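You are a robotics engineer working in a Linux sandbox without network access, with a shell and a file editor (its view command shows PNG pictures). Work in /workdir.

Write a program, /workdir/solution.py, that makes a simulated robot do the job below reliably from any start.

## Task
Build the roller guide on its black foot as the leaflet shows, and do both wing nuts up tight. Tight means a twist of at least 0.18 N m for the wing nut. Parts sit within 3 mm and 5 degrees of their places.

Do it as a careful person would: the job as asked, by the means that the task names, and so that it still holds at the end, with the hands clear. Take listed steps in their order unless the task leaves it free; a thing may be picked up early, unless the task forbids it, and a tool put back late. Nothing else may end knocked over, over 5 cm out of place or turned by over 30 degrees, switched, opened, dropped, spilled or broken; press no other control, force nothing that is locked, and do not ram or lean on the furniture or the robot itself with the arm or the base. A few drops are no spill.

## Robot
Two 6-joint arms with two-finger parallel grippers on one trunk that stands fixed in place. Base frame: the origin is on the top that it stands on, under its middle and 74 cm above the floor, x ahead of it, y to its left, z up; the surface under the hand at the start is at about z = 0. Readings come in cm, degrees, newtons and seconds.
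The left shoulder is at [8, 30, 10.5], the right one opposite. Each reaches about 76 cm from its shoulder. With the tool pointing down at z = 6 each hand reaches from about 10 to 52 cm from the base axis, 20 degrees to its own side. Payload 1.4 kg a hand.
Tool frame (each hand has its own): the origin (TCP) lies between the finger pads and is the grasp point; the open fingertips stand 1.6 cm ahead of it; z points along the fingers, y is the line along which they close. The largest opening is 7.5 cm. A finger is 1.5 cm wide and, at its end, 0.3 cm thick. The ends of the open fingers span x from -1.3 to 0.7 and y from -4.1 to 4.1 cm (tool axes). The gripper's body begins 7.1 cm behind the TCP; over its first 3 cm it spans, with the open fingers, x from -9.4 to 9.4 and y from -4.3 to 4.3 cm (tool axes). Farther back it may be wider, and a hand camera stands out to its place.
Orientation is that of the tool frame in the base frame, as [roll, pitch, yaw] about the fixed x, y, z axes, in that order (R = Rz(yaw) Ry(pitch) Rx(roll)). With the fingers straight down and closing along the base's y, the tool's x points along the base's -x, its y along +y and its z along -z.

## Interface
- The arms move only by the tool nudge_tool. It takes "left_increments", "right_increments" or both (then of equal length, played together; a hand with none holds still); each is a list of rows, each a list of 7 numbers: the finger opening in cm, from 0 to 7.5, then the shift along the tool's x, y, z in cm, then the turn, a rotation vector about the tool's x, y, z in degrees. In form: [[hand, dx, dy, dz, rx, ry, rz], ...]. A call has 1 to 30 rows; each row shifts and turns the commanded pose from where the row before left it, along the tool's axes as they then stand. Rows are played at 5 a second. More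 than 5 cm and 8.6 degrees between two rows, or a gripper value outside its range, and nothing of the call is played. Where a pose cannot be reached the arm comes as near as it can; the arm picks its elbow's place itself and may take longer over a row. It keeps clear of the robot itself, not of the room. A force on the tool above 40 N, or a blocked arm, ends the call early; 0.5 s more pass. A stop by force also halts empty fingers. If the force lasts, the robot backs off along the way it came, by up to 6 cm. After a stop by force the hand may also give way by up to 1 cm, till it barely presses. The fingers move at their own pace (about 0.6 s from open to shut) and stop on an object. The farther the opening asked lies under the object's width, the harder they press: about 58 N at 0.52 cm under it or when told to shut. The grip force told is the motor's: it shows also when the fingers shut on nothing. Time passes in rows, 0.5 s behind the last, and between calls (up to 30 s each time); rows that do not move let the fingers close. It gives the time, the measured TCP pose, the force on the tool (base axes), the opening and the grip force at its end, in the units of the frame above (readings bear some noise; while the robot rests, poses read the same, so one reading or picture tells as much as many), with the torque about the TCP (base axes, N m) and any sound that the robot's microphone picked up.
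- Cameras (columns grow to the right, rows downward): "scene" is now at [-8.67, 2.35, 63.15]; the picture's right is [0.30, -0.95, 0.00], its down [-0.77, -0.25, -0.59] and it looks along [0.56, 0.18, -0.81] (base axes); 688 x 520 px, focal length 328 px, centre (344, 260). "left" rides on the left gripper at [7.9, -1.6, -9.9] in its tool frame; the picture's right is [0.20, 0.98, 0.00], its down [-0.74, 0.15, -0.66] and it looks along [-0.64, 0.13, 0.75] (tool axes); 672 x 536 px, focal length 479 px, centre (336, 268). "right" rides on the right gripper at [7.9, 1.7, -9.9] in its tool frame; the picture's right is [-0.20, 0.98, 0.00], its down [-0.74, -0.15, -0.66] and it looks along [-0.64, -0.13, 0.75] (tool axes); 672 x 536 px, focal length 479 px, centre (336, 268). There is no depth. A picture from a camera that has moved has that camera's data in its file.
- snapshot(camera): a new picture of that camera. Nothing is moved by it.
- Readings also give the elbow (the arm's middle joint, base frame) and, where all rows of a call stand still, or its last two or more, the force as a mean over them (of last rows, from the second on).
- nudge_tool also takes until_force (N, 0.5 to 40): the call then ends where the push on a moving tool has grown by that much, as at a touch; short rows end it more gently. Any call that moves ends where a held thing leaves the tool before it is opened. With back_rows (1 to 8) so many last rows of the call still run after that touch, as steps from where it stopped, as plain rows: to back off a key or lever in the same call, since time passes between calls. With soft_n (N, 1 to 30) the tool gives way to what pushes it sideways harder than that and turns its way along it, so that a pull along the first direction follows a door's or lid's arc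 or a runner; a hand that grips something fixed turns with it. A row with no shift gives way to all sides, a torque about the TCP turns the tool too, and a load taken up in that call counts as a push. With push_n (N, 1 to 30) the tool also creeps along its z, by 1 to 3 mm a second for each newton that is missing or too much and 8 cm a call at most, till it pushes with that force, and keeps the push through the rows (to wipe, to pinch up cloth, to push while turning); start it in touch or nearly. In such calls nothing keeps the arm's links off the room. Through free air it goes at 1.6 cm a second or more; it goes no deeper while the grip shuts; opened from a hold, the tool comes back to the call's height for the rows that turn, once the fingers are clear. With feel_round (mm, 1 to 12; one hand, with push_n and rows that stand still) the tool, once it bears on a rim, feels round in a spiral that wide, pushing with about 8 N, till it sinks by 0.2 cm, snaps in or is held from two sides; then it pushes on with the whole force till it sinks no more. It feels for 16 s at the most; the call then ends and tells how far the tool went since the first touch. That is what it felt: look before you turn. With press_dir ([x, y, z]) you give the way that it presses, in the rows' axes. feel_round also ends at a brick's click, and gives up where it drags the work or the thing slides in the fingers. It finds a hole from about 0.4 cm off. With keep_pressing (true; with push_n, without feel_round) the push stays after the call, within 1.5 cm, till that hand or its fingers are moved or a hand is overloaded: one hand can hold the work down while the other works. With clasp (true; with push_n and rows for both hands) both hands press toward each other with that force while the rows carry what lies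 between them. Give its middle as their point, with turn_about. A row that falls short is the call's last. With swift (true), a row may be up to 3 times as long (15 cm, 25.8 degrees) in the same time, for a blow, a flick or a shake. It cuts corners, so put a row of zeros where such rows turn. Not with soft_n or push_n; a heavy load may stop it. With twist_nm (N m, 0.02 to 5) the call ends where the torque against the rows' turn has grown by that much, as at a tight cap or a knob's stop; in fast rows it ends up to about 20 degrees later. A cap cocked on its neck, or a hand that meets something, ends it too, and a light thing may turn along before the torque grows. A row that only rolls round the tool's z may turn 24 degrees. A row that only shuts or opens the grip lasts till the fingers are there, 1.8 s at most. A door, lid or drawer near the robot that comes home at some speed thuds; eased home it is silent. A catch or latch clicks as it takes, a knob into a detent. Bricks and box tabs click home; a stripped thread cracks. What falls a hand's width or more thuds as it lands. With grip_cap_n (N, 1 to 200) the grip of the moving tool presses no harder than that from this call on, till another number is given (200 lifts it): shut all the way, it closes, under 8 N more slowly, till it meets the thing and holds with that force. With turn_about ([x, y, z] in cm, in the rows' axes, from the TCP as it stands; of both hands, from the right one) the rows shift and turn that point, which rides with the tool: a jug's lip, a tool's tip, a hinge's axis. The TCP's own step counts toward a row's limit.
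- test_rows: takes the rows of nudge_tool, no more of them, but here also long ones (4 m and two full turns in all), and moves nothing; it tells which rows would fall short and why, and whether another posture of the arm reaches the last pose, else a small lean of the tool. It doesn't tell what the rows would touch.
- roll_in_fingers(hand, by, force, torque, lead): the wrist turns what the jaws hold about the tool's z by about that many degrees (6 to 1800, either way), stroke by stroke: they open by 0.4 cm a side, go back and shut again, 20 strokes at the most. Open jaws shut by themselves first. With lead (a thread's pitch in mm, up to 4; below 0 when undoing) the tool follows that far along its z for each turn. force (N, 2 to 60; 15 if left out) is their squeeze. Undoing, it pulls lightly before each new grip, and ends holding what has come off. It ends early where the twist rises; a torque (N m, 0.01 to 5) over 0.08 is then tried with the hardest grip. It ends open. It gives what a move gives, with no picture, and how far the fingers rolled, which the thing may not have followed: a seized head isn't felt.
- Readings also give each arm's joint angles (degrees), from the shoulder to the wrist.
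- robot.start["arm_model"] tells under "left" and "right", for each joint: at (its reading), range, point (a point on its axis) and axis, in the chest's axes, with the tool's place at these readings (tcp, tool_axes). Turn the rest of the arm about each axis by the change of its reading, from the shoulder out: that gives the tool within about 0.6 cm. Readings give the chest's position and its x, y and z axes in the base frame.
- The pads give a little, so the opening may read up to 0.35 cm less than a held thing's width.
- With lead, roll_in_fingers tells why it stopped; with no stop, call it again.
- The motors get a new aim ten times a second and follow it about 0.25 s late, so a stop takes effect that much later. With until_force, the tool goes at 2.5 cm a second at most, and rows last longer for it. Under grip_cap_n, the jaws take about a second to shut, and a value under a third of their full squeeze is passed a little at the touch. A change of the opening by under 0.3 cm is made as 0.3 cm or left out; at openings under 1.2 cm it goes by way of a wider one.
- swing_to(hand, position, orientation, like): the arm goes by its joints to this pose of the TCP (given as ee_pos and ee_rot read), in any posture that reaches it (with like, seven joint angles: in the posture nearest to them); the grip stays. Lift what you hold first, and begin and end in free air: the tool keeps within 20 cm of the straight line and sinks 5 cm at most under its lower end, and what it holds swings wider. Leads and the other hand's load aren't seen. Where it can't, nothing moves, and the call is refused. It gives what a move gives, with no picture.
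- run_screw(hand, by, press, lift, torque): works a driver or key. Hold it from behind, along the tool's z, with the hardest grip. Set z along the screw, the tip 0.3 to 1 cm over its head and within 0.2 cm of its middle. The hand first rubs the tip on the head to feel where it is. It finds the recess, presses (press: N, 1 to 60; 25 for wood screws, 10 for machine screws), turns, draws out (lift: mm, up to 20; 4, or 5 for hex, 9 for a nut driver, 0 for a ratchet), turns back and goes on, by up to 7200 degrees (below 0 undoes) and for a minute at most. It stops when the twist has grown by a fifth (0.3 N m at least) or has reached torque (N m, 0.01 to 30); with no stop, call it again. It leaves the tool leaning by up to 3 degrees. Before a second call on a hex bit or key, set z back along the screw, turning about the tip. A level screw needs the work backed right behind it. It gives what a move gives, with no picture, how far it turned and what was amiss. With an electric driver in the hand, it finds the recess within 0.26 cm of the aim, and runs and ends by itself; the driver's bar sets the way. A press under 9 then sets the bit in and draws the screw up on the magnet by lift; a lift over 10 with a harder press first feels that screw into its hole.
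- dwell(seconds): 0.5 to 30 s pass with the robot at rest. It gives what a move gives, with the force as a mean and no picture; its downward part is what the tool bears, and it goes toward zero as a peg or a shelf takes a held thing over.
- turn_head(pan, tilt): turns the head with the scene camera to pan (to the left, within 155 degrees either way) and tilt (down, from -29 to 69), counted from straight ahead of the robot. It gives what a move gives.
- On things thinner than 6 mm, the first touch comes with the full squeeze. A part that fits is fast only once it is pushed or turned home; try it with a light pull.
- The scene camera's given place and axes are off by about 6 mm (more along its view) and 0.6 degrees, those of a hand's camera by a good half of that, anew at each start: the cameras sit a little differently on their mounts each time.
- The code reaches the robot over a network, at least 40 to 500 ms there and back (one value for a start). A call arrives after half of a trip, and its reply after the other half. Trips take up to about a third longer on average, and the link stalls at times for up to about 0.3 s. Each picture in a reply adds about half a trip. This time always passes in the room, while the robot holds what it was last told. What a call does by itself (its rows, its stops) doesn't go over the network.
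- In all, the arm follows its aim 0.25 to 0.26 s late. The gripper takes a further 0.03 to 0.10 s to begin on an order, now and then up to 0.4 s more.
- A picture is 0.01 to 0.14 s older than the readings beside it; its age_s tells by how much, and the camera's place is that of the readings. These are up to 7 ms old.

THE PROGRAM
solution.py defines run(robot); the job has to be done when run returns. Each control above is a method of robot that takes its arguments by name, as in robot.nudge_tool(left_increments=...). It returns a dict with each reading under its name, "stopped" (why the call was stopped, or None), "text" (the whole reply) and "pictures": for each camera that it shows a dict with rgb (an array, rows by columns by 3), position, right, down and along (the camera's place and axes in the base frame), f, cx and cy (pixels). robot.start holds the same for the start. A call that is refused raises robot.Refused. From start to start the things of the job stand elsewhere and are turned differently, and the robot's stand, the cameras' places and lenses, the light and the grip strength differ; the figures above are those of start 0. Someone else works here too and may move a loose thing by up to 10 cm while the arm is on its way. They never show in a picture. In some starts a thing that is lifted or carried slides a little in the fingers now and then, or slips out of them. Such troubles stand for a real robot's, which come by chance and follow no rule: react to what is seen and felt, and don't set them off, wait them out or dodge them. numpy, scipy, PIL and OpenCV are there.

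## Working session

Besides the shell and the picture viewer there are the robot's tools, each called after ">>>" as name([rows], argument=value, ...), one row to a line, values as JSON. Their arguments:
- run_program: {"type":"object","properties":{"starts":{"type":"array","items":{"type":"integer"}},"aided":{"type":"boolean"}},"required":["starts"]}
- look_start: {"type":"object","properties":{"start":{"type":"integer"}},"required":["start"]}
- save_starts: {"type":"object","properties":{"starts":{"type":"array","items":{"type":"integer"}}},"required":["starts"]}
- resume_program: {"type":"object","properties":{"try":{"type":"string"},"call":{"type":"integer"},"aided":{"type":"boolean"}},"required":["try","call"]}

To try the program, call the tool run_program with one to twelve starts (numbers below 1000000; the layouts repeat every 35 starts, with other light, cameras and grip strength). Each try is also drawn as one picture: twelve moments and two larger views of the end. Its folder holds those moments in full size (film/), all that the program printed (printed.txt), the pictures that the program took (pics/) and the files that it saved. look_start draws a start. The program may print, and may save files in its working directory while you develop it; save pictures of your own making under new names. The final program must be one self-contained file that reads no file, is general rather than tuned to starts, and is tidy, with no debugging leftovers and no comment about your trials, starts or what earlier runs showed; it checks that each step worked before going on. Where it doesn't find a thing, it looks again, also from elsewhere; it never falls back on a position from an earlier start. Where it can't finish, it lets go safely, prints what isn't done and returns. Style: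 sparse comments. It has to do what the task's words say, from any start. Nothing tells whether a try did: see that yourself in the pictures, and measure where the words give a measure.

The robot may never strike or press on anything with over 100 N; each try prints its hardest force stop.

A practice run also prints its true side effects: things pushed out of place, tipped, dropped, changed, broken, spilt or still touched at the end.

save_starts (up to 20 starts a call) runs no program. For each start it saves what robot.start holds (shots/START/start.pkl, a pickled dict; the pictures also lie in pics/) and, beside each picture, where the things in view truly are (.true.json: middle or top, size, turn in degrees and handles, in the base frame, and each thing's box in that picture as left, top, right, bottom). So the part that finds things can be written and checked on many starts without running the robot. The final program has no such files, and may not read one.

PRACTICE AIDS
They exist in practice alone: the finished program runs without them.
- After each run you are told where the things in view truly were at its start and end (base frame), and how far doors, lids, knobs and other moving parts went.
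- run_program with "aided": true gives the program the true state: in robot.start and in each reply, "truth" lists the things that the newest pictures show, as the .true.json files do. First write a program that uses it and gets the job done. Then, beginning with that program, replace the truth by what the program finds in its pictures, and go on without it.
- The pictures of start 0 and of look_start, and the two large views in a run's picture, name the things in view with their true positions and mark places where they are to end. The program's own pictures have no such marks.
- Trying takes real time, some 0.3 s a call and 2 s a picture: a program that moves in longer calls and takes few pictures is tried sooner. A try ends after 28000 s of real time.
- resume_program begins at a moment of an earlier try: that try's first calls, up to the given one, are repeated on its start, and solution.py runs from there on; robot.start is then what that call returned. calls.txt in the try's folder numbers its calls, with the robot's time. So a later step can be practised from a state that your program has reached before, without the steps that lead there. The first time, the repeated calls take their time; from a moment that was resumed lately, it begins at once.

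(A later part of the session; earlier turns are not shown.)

>>> run_program(starts=[47,52,50,68,13,29,27,6,28,31,11,56], aided=true)

```text
start 47: the program ran to its end; ended at 1567 s after 1011 calls; force stops 0; side effects: none; picture: runs/035_start47/film.png
truly, at the start (base frame, cm): guide foot middle [29.7, 4.3, 3.4], turned 78.0 degrees; steel axle middle [53.0, 34.8, 3.1], turned -105.0 degrees; thrust washer middle [34.6, 37.8, 1.9], turned -88.0 degrees; bronze bush middle [9.8, 19.8, 1.4], turned 60.0 degrees; guide roller middle [40.9, 15.9, 1.3], turned -140.0 degrees; steel axle middle [51.8, 30.5, 3.1], turned -105.0 degrees; thrust washer middle [34.8, 32.8, 1.9], turned -88.0 degrees; bronze bush middle [21.5, 18.0, 1.4], turned 103.0 degrees; guide roller middle [24.9, -18.8, 1.3], turned -102.0 degrees; steel axle middle [50.7, 26.1, 3.1], turned -105.0 degrees; thrust washer middle [35.0, 27.9, 1.9], turned -88.0 degrees; bronze bush middle [52.8, -1.0, 1.4], turned 136.0 degrees; guide roller middle [15.2, -8.9, 1.3], turned 93.0 degrees; top rail middle [50.3, -21.7, 0.6], turned -83.0 degrees; spacer middle [27.0, -25.2, 1.6], turned 17.0 degrees; spacer middle [28.2, -36.3, 1.6], turned 166.0 degrees
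truly, at the end (base frame, cm): guide foot middle [29.7, 4.3, 3.4], turned 78.0 degrees; steel axle middle [30.4, 7.9, 3.1], turned 138.0 degrees; thrust washer middle [30.4, 7.8, 1.8], turned 153.0 degrees; steel axle middle [29.7, 4.3, 3.1], turned -147.0 degrees; thrust washer middle [29.0, 0.8, 1.8], turned 170.0 degrees; bronze bush middle [29.0, 0.8, 3.3], turned 20.0 degrees; guide roller middle [24.9, -18.8, 1.3], turned -102.0 degrees; steel axle middle [29.0, 0.8, 3.1], turned -131.0 degrees; thrust washer middle [29.7, 4.3, 1.8], turned 168.0 degrees; bronze bush middle [29.7, 4.3, 3.3], turned 108.0 degrees; guide roller middle [15.2, -8.9, 1.3], turned 93.0 degrees; top rail middle [50.3, -21.7, 0.6], turned -83.0 degrees; spacer middle [27.0, -25.2, 1.6], turned 17.0 degrees; spacer middle [28.2, -36.3, 1.6], turned 166.0 degrees; wing nut middle [37.6, -24.0, 0.9], turned 160.0 degrees
Gave up: no bush was seen
Not done: fit a bush, fit a roller, fit a roller, fit a roller, fit a spacer, fit a spacer, fit a rail, fit a nut, fit a nut
1011 1567 cpu 534.18

start 52: the program ran to its end; ended at 1570 s after 761 calls; force stops 0; side effects: none; picture: runs/035_start52/film.png
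truly, at the start (base frame, cm): guide foot middle [12.6, 10.0, 3.4], turned -81.0 degrees; thrust washer middle [21.5, 52.6, 1.9], turned -119.0 degrees; bronze bush middle [54.1, 55.0, 1.4], turned -106.0 degrees; guide roller middle [44.4, 11.3, 1.3], turned -77.0 degrees; thrust washer middle [19.1, 48.2, 1.9], turned -119.0 degrees; bronze bush middle [34.1, 19.9, 1.4], turned -108.0 degrees; guide roller middle [28.0, 13.1, 1.3], turned -18.0 degrees; steel axle middle [43.5, 45.8, 3.1], turned -111.0 degrees; bronze bush middle [25.4, 25.5, 1.4], turned -85.0 degrees; guide roller middle [21.6, -22.2, 1.3], turned 21.0 degrees; top rail middle [55.3, -15.6, 0.6], turned -173.0 degrees; spacer middle [27.9, 20.2, 1.6], turned -125.0 degrees; spacer middle [29.2, 28.4, 1.6], turned 34.0 degrees; wing nut middle [44.5, 20.2, 0.9], turned 106.0 degrees; wing nut middle [39.2, 17.4, 0.9], turned 35.0 degrees; axle stand middle [45.1, 50.0, 1.1], turned -111.0 degrees
truly, at the end (base frame, cm): guide foot middle [18.1, 8.6, 3.4], turned -86.0 degrees; steel axle middle [17.9, 12.1, 3.1], turned 107.0 degrees; guide roller middle [18.1, 8.6, 3.2], turned -134.0 degrees; steel axle middle [18.3, 5.0, 3.1], turned 139.0 degrees; guide roller middle [18.3, 5.0, 3.2], turned -75.0 degrees; steel axle middle [18.1, 8.6, 3.1], turned 154.0 degrees; guide roller middle [17.8, 12.1, 3.2], turned 114.0 degrees; top rail middle [18.1, 8.5, 5.4], turned -87.0 degrees; spacer middle [17.8, 14.9, 3.2], turned -146.0 degrees; wing nut middle [17.7, 14.8, 6.8], turned -29.0 degrees; wing nut middle [18.5, 2.3, 6.8], turned -56.0 degrees
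The guide is built and both nuts are tight.
761 1570 cpu 92.08

start 50: the program ran to its end; ended at 1300 s after 708 calls; force stops 0; side effects: none; picture: runs/035_start50/film.png
truly, at the start (base frame, cm): guide foot middle [35.4, 27.8, 3.4], turned -163.0 degrees; steel axle middle [45.3, 52.2, 3.1], turned -98.0 degrees; thrust washer middle [26.9, 52.5, 1.9], turned -96.0 degrees; bronze bush middle [45.8, 37.2, 1.4], turned -87.0 degrees; guide roller middle [36.8, -27.1, 1.3], turned -21.0 degrees; steel axle middle [44.6, 47.8, 3.1], turned -98.0 degrees; thrust washer middle [26.4, 47.5, 1.9], turned -96.0 degrees; bronze bush middle [17.9, 33.9, 1.4], turned -20.0 degrees; guide roller middle [20.4, 14.5, 1.3], turned 121.0 degrees; steel axle middle [44.0, 43.3, 3.1], turned -98.0 degrees; thrust washer middle [25.9, 42.5, 1.9], turned -96.0 degrees; bronze bush middle [47.8, 57.8, 1.4], turned 158.0 degrees; guide roller middle [26.2, -5.0, 1.3], turned 125.0 degrees; top rail middle [23.8, 5.5, 0.6], turned -7.0 degrees; spacer middle [42.8, 16.1, 1.6], turned 60.0 degrees; spacer middle [39.2, -2.9, 2.4], turned -140.0 degrees
truly, at the end (base frame, cm): guide foot middle [36.0, 24.1, 3.4], turned 169.0 degrees; guide roller middle [32.5, 24.8, 3.2], turned 23.0 degrees; guide roller middle [39.6, 23.5, 3.2], turned 157.0 degrees; guide roller middle [36.0, 24.1, 3.2], turned 174.0 degrees; top rail middle [36.1, 24.1, 5.4], turned -11.0 degrees; spacer middle [29.9, 25.3, 3.2], turned -167.0 degrees; wing nut middle [42.2, 22.9, 6.8], turned 11.0 degrees; wing nut middle [29.9, 25.3, 6.8], turned -6.0 degrees
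The guide is built and both nuts are tight.
708 1300 cpu 82.24

start 68: the program ran to its end; ended at 1278 s after 720 calls; force stops 0; side effects: none; picture: runs/035_start68/film.png
truly, at the start (base frame, cm): guide foot middle [37.8, 20.3, 3.4], turned -42.0 degrees; steel axle middle [70.1, 34.3, 3.1], turned -104.0 degrees; thrust washer middle [53.3, 39.3, 1.9], turned -133.0 degrees; bronze bush middle [26.8, 38.9, 1.4], turned 57.0 degrees; guide roller middle [15.0, -8.8, 1.3], turned 51.0 degrees; steel axle middle [69.0, 29.9, 3.1], turned -104.0 degrees; thrust washer middle [49.9, 35.6, 1.9], turned -133.0 degrees; bronze bush middle [49.1, 27.2, 2.2], turned -158.0 degrees; guide roller middle [3.2, 12.5, 1.3], turned -74.0 degrees; steel axle middle [67.9, 25.5, 3.1], turned -104.0 degrees; thrust washer middle [46.5, 32.0, 1.9], turned -133.0 degrees; guide roller middle [24.5, -18.2, 1.3], turned -48.0 degrees; top rail middle [36.6, -16.4, 0.6], turned 139.0 degrees; spacer middle [16.2, -1.9, 1.6], turned -93.0 degrees; spacer middle [14.6, 8.8, 1.6], turned -54.0 degrees; wing nut middle [32.3, 14.0, 0.9], turned -95.0 degrees
truly, at the end (base frame, cm): guide foot middle [37.7, 20.6, 3.4], turned -45.0 degrees; steel axle middle [35.1, 23.2, 3.1], turned -150.0 degrees; guide roller middle [37.6, 20.6, 3.2], turned 76.0 degrees; steel axle middle [37.6, 20.6, 3.1], turned -120.0 degrees; guide roller middle [40.2, 18.1, 3.2], turned -45.0 degrees; steel axle middle [40.2, 18.1, 3.1], turned -119.0 degrees; guide roller middle [35.1, 23.1, 3.2], turned -33.0 degrees; top rail middle [37.6, 20.7, 5.4], turned 135.0 degrees; spacer middle [33.2, 25.1, 3.2], turned -32.0 degrees; spacer middle [42.1, 16.2, 3.2], turned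 -23.0 degrees; wing nut middle [33.2, 25.1, 6.8], turned 18.0 degrees; wing nut middle [42.1, 16.2, 6.8], turned 130.0 degrees
The guide is built and both nuts are tight.
720 1278 cpu 85.99

start 13: the program ran to its end; ended at 1354 s after 685 calls; force stops 0; side effects: none; picture: runs/035_start13/film.png
truly, at the start (base frame, cm): guide foot middle [37.0, 22.5, 3.4], turned 180.0 degrees; steel axle middle [47.8, 44.5, 3.1], turned -80.0 degrees; guide roller middle [36.8, 11.6, 1.3], turned -28.0 degrees; thrust washer middle [28.5, 37.2, 1.9], turned -81.0 degrees; bronze bush middle [21.9, 34.8, 1.4], turned -114.0 degrees; guide roller middle [45.2, -4.3, 1.3], turned 94.0 degrees; steel axle middle [49.4, 35.6, 3.1], turned -80.0 degrees; thrust washer middle [29.3, 32.3, 1.9], turned -81.0 degrees; bronze bush middle [12.2, 20.0, 1.4], turned -113.0 degrees; guide roller middle [23.6, 20.5, 1.3], turned -179.0 degrees; top rail middle [27.1, -18.8, 0.6], turned 161.0 degrees; spacer middle [31.9, 6.2, 1.6], turned 131.0 degrees; spacer middle [38.9, -23.4, 1.6], turned -139.0 degrees; wing nut middle [28.2, -30.8, 0.9], turned 105.0 degrees; wing nut middle [26.1, 11.4, 0.9], turned 78.0 degrees; bush board middle [31.5, 37.7, 1.0], turned -81.0 degrees
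truly, at the end (base frame, cm): guide foot middle [36.8, 23.7, 3.4], turned 172.0 degrees; steel axle middle [33.2, 24.2, 3.1], turned -100.0 degrees; guide roller middle [36.8, 23.7, 3.2], turned -5.0 degrees; guide roller middle [33.2, 24.2, 3.2], turned 132.0 degrees; steel axle middle [36.8, 23.7, 3.1], turned -113.0 degrees; guide roller middle [40.3, 23.2, 3.2], turned -173.0 degrees; top rail middle [36.8, 23.7, 5.4], turned 172.0 degrees; spacer middle [30.5, 24.6, 3.2], turned -117.0 degrees; wing nut middle [30.5, 24.6, 6.8], turned 13.0 degrees; wing nut middle [43.0, 22.9, 6.8], turned -165.0 degrees
The guide is built and both nuts are tight.
685 1354 cpu 87.75

start 29: the program ran to its end; ended at 1737 s after 776 calls; force stops 0; side effects: none; picture: runs/035_start29/film.png
truly, at the start (base frame, cm): guide foot middle [30.4, 6.2, 3.4], turned -157.0 degrees; steel axle middle [45.0, 36.5, 3.1], turned -91.0 degrees; thrust washer middle [27.8, 30.4, 1.9], turned -96.0 degrees; bronze bush middle [40.1, 21.7, 1.4], turned -178.0 degrees; guide roller middle [29.2, -31.5, 1.3], turned 132.0 degrees; steel axle middle [44.9, 32.0, 3.1], turned -91.0 degrees; thrust washer middle [27.3, 25.4, 1.9], turned -96.0 degrees; bronze bush middle [43.1, 7.8, 1.4], turned 13.0 degrees; guide roller middle [40.5, -32.8, 1.3], turned 24.0 degrees; steel axle middle [44.8, 27.5, 3.1], turned -91.0 degrees; thrust washer middle [26.7, 20.4, 1.9], turned -96.0 degrees; bronze bush middle [9.0, 14.9, 1.4], turned 22.0 degrees; top rail middle [46.7, -8.0, 0.6], turned -108.0 degrees; spacer middle [25.0, -4.2, 1.6], turned 11.0 degrees; spacer middle [39.0, -13.0, 1.6], turned 139.0 degrees; wing nut middle [12.8, -6.6, 0.9], turned -131.0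 degrees
truly, at the end (base frame, cm): guide foot middle [30.3, 6.3, 3.4], turned -156.0 degrees; steel axle middle [27.0, 4.8, 3.1], turned -81.0 degrees; steel axle middle [30.3, 6.2, 3.1], turned -141.0 degrees; top rail middle [30.3, 6.2, 5.4], turned -157.0 degrees; spacer middle [24.5, 3.8, 3.2], turned -144.0 degrees; wing nut middle [36.1, 8.8, 6.8], turned 10.0 degrees
Gave up: no nut where one was expected
Not done: fit a nut, make sure that a nut is tight
776 1737 cpu 135.01

start 27: the program ran to its end; ended at 1495 s after 718 calls; force stops 0; side effects: none; picture: runs/035_start27/film.png
truly, at the start (base frame, cm): guide foot middle [28.3, -2.4, 3.4], turned -14.0 degrees; steel axle middle [44.2, 21.7, 3.1], turned -93.0 degrees; thrust washer middle [30.4, 25.4, 1.9], turned -97.0 degrees; bronze bush middle [36.6, 7.7, 1.4], turned 173.0 degrees; guide roller middle [19.7, 9.2, 1.3], turned 134.0 degrees; steel axle middle [44.0, 17.2, 3.1], turned -93.0 degrees; thrust washer middle [29.8, 20.5, 1.9], turned -97.0 degrees; bronze bush middle [13.7, 24.4, 1.4], turned -172.0 degrees; guide roller middle [55.5, -22.3, 1.3], turned -107.0 degrees; steel axle middle [43.8, 12.8, 3.1], turned -93.0 degrees; thrust washer middle [29.1, 15.5, 1.9], turned -97.0 degrees; bronze bush middle [29.9, 7.6, 1.4], turned -29.0 degrees; guide roller middle [23.3, -14.9, 1.3], turned 111.0 degrees; top rail middle [27.5, -33.9, 0.6], turned 107.0 degrees; spacer middle [46.0, -36.0, 1.6], turned 167.0 degrees; wing nut middle [42.0, 3.4, 0.9], turned 50.0 degrees
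truly, at the end (base frame, cm): guide foot middle [28.8, -0.1, 3.4], turned -28.0 degrees; steel axle middle [32.0, -1.8, 3.1], turned 167.0 degrees; guide roller middle [32.0, -1.8, 3.2], turned 164.0 degrees; steel axle middle [28.8, -0.1, 3.1], turned -147.0 degrees; guide roller middle [25.6, 1.6, 3.2], turned -100.0 degrees; guide roller middle [28.8, -0.1, 3.2], turned 159.0 degrees; top rail middle [28.9, -0.1, 5.4], turned 152.0 degrees; spacer middle [34.4, -3.1, 3.2], turned -32.0 degrees; wing nut middle [34.3, -3.1, 6.8], turned 44.0 degrees; wing nut middle [23.2, 2.9, 6.8], turned -110.0 degrees
The guide is built and both nuts are tight.
718 1495 cpu 84.84

start 6: the program ran to its end; ended at 1250 s after 696 calls; force stops 0; side effects: none; picture: runs/035_start6/film.png
truly, at the start (base frame, cm): guide foot middle [31.6, 19.5, 3.4], turned 98.0 degrees; steel axle middle [49.2, 43.0, 3.1], turned -113.0 degrees; guide roller middle [44.2, -20.6, 1.3], turned 167.0 degrees; steel axle middle [47.4, 38.9, 3.1], turned -113.0 degrees; thrust washer middle [30.6, 43.3, 1.9], turned -79.0 degrees; bronze bush middle [34.1, 6.8, 1.4], turned -73.0 degrees; guide roller middle [35.9, -19.9, 1.3], turned 103.0 degrees; steel axle middle [45.6, 34.8, 3.1], turned -113.0 degrees; thrust washer middle [31.5, 38.4, 1.9], turned -79.0 degrees; bronze bush middle [52.3, 21.1, 1.4], turned 88.0 degrees; guide roller middle [28.4, 0.0, 1.3], turned 92.0 degrees; top rail middle [46.9, 2.3, 0.6], turned -71.0 degrees; spacer middle [17.3, -25.7, 1.6], turned 64.0 degrees; spacer middle [13.3, 10.7, 1.6], turned 54.0 degrees; wing nut middle [7.4, 13.7, 0.9], turned 126.0 degrees; wing nut middle [20.3, -21.2, 0.9], turned 143.0 degrees
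truly, at the end (base frame, cm): guide foot middle [30.8, 19.8, 3.4], turned 98.0 degrees; steel axle middle [30.4, 23.4, 3.1], turned 143.0 degrees; guide roller middle [30.3, 23.3, 3.2], turned 129.0 degrees; steel axle middle [30.9, 19.8, 3.1], turned -147.0 degrees; guide roller middle [30.9, 19.8, 3.2], turned 100.0 degrees; guide roller middle [31.4, 16.3, 3.2], turned 84.0 degrees; top rail middle [30.9, 19.8, 5.4], turned -82.0 degrees; spacer middle [30.0, 26.1, 3.2], turned 178.0 degrees; wing nut middle [31.7, 13.6, 6.8], turned -170.0 degrees; wing nut middle [30.0, 26.1, 6.8], turned -147.0 degrees
The guide is built and both nuts are tight.
696 1250 cpu 82.26

start 28: the program ran to its end; ended at 1670 s after 761 calls; force stops 0; side effects: none; picture: runs/035_start28/film.png
truly, at the start (base frame, cm): guide foot middle [49.7, 14.1, 3.4], turned -53.0 degrees; steel axle middle [70.7, 26.8, 3.1], turned -137.0 degrees; thrust washer middle [58.8, 41.0, 1.9], turned -152.0 degrees; bronze bush middle [39.9, 11.3, 1.4], turned -151.0 degrees; guide roller middle [41.3, 27.3, 1.3], turned 34.0 degrees; steel axle middle [67.4, 23.7, 3.1], turned -137.0 degrees; thrust washer middle [54.4, 38.7, 1.9], turned -152.0 degrees; bronze bush middle [65.9, 31.9, 1.4], turned 146.0 degrees; guide roller middle [20.3, 2.0, 1.3], turned 54.0 degrees; steel axle middle [64.1, 20.6, 3.1], turned -137.0 degrees; thrust washer middle [49.9, 36.3, 1.9], turned -152.0 degrees; bronze bush middle [36.0, 45.6, 1.4], turned -26.0 degrees; guide roller middle [45.9, 5.5, 1.3], turned -147.0 degrees; top rail middle [37.9, -19.0, 0.6], turned 2.0 degrees; spacer middle [26.8, 18.2, 1.6], turned -45.0 degrees; spacer middle [15.8, -21.9, 1.6], turned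 -154.0 degrees
truly, at the end (base frame, cm): guide foot middle [39.1, 17.4, 3.4], turned -82.0 degrees; steel axle middle [38.6, 20.9, 3.1], turned 143.0 degrees; guide roller middle [39.1, 17.4, 3.2], turned -47.0 degrees; steel axle middle [39.1, 17.4, 3.1], turned 173.0 degrees; guide roller middle [39.6, 13.8, 3.2], turned 93.0 degrees; steel axle middle [39.6, 13.8, 3.1], turned -179.0 degrees; guide roller middle [38.6, 20.9, 3.2], turned 113.0 degrees; top rail middle [39.1, 17.4, 5.4], turned 98.0 degrees; spacer middle [40.0, 11.2, 3.2], turned -66.0 degrees; spacer middle [38.2, 23.6, 3.2], turned -93.0 degrees; wing nut middle [40.0, 11.1, 6.8], turned 12.0 degrees; wing nut middle [38.2, 23.6, 6.8], turned 28.0 degrees; chuck stand middle [-52.2, -61.0, 3.9], turned -135.0 degrees
The guide is built and both nuts are tight.
761 1670 cpu 102.78

start 31: the program ran to its end; ended at 2378 s after 1132 calls; force stops 0; side effects: none; picture: runs/035_start31/film.png
truly, at the start (base frame, cm): guide foot middle [32.8, 7.0, 3.4], turned 102.0 degrees; steel axle middle [42.3, 45.1, 3.1], turned -70.0 degrees; bronze bush middle [40.2, 25.4, 1.4], turned -150.0 degrees; guide roller middle [43.6, 7.0, 1.3], turned 0.0 degrees; steel axle middle [43.9, 40.8, 3.1], turned -70.0 degrees; thrust washer middle [20.6, 36.4, 1.9], turned -69.0 degrees; bronze bush middle [18.2, 13.4, 1.4], turned 21.0 degrees; guide roller middle [7.9, 2.2, 1.3], turned -165.0 degrees; steel axle middle [45.4, 36.6, 3.1], turned -70.0 degrees; thrust washer middle [22.4, 31.8, 1.9], turned -69.0 degrees; bronze bush middle [29.1, 21.2, 1.4], turned -135.0 degrees; guide roller middle [15.4, 4.8, 1.3], turned 23.0 degrees; top rail middle [39.6, -34.1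, 0.6], turned 15.0 degrees; spacer middle [42.7, 0.6, 1.6], turned -107.0 degrees; spacer middle [18.0, -17.7, 1.6], turned 150.0 degrees; wing nut middle [40.3, -24.8, 0.9], turned 90.0 degrees
truly, at the end (base frame, cm): guide foot middle [33.1, 6.9, 3.4], turned 94.0 degrees; guide roller middle [33.2, 6.9, 3.2], turned -56.0 degrees; guide roller middle [32.8, 10.5, 3.2], turned -87.0 degrees; guide roller middle [33.4, 3.3, 3.2], turned -3.0 degrees; top rail middle [33.2, 6.8, 5.4], turned 94.0 degrees; spacer middle [33.6, 0.6, 3.2], turned -118.0 degrees; spacer middle [32.7, 13.2, 3.2], turned -176.0 degrees; wing nut middle [33.1, 11.3, 6.6], turned -1.0 degrees; wing nut middle [33.6, 0.6, 6.8], turned 79.0 degrees
Gave up: no nut where one was expected
Not done: fit a nut, make sure that a nut is tight
1132 2378 cpu 327.76

start 11: the program ran to its end; ended at 1304 s after 696 calls; force stops 0; side effects: none; picture: runs/035_start11/film.png
truly, at the start (base frame, cm): guide foot middle [20.4, 12.2, 3.4], turned 128.0 degrees; steel axle middle [39.3, 40.5, 3.1], turned -78.0 degrees; bronze bush middle [38.4, 24.9, 1.4], turned -52.0 degrees; guide roller middle [14.3, -17.1, 1.3], turned 52.0 degrees; steel axle middle [40.2, 36.1, 3.1], turned -78.0 degrees; guide roller middle [39.8, 10.7, 1.3], turned 51.0 degrees; steel axle middle [41.2, 31.7, 3.1], turned -78.0 degrees; thrust washer middle [22.7, 34.6, 1.9], turned -107.0 degrees; bronze bush middle [36.9, 17.2, 1.4], turned 127.0 degrees; guide roller middle [54.4, -13.3, 1.3], turned -15.0 degrees; top rail middle [39.0, -11.2, 0.6], turned -89.0 degrees; spacer middle [44.5, -20.5, 1.6], turned -122.0 degrees; spacer middle [45.0, 2.2, 1.6], turned 63.0 degrees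; wing nut middle [38.4, 4.3, 0.9], turned -51.0 degrees; wing nut middle [28.2, -29.8, 0.9], turned 132.0 degrees; axle stand middle [40.2, 36.1, 1.1], turned -78.0 degrees
truly, at the end (base frame, cm): guide foot middle [19.9, 11.8, 3.4], turned 124.0 degrees; guide roller middle [19.9, 11.9, 3.2], turned 27.0 degrees; guide roller middle [21.9, 8.8, 3.2], turned 26.0 degrees; guide roller middle [17.9, 14.8, 3.2], turned 34.0 degrees; top rail middle [20.0, 11.8, 5.4], turned -56.0 degrees; spacer middle [16.4, 17.1, 3.2], turned -40.0 degrees; wing nut middle [23.4, 6.6, 6.8], turned 87.0 degrees; wing nut middle [16.4, 17.1, 6.8], turned -16.0 degrees
The guide is built and both nuts are tight.
696 1304 cpu 87.13

start 56: the program ran to its end; ended at 579 s after 264 calls; force stops 0; side effects: none; picture: runs/035_start56/film.png
truly, at the start (base frame, cm): guide foot middle [18.9, 22.6, 3.4], turned 92.0 degrees; steel axle middle [44.7, 34.2, 3.1], turned -86.0 degrees; thrust washer middle [30.5, 34.2, 1.9], turned -97.0 degrees; guide roller middle [28.5, -24.2, 1.3], turned 147.0 degrees; steel axle middle [45.1, 29.7, 3.1], turned -86.0 degrees; thrust washer middle [29.9, 29.2, 1.9], turned -97.0 degrees; bronze bush middle [41.1, 29.6, 0.7], turned 82.0 degrees; guide roller middle [28.6, -15.6, 1.3], turned 123.0 degrees; steel axle middle [45.4, 25.2, 3.1], turned -86.0 degrees; thrust washer middle [29.3, 24.2, 1.9], turned -97.0 degrees; bronze bush middle [35.1, 29.2, 2.2], turned -110.0 degrees; guide roller middle [30.3, -2.2, 1.3], turned 144.0 degrees; top rail middle [41.6, 8.6, 0.6], turned 121.0 degrees; spacer middle [25.1, 1.9, 1.6], turned -58.0 degrees; spacer middle [45.5, -12.5, 1.6], turned 95.0 degrees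; wing nut middle [43.8, -5.0, 0.9], turned 98.0 degrees
truly, at the end (base frame, cm): guide foot middle [18.7, 22.7, 3.4], turned 91.0 degrees; steel axle middle [18.7, 19.1, 3.1], turned -142.0 degrees; guide roller middle [28.5, -24.2, 1.3], turned 147.0 degrees; steel axle middle [18.7, 22.7, 3.1], turned -179.0 degrees; thrust washer middle [29.9, 29.2, 1.9], turned -97.0 degrees; guide roller middle [28.6, -15.6, 1.3], turned 123.0 degrees; steel axle middle [17.6, 22.4, 2.0], turned -175.0 degrees; thrust washer middle [29.3, 24.2, 1.9], turned -97.0 degrees; bronze bush middle [35.1, 29.2, 2.2], turned -110.0 degrees; guide roller middle [30.3, -2.2, 1.3], turned 144.0 degrees; top rail middle [41.6, 8.6, 0.6], turned 121.0 degrees; spacer middle [25.1, 1.9, 1.6], turned -58.0 degrees; spacer middle [45.5, -12.5, 1.6], turned 95.0 degrees; wing nut middle [43.8, -5.0, 0.9], turned 98.0 degrees; wing nut middle [52.4, -18.8, 0.9], turned 28.0 degrees
Gave up: no axle where one was expected
Not done: fit a axle, fit a washer, fit a washer, fit a washer, fit a bush, fit a bush, fit a bush, fit a roller, fit a roller, fit a roller, fit a spacer, fit a spacer, fit a rail, fit a nut, fit a nut
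264  579 cpu 64.59
```

```bash
cd /workdir; ls runs | tail -15; wc -l dev/src/*.py
```

```text
034_start28
034_start50
034_start52
035_start11
035_start13
035_start27
035_start28
035_start29
035_start31
035_start47
035_start50
035_start52
035_start56
035_start6
035_start68
   122 dev/src/a_base.py
   156 dev/src/b_shapes.py
   323 dev/src/c_belief.py
   118 dev/src/d_arm.py
   144 dev/src/e_motion.py
    77 dev/src/f_view.py
   123 dev/src/g_space.py
   212 dev/src/h_spot.py
   163 dev/src/i_plan.py
   307 dev/src/j_bench.py
   626 dev/src/k_job.py
  2371 total
```

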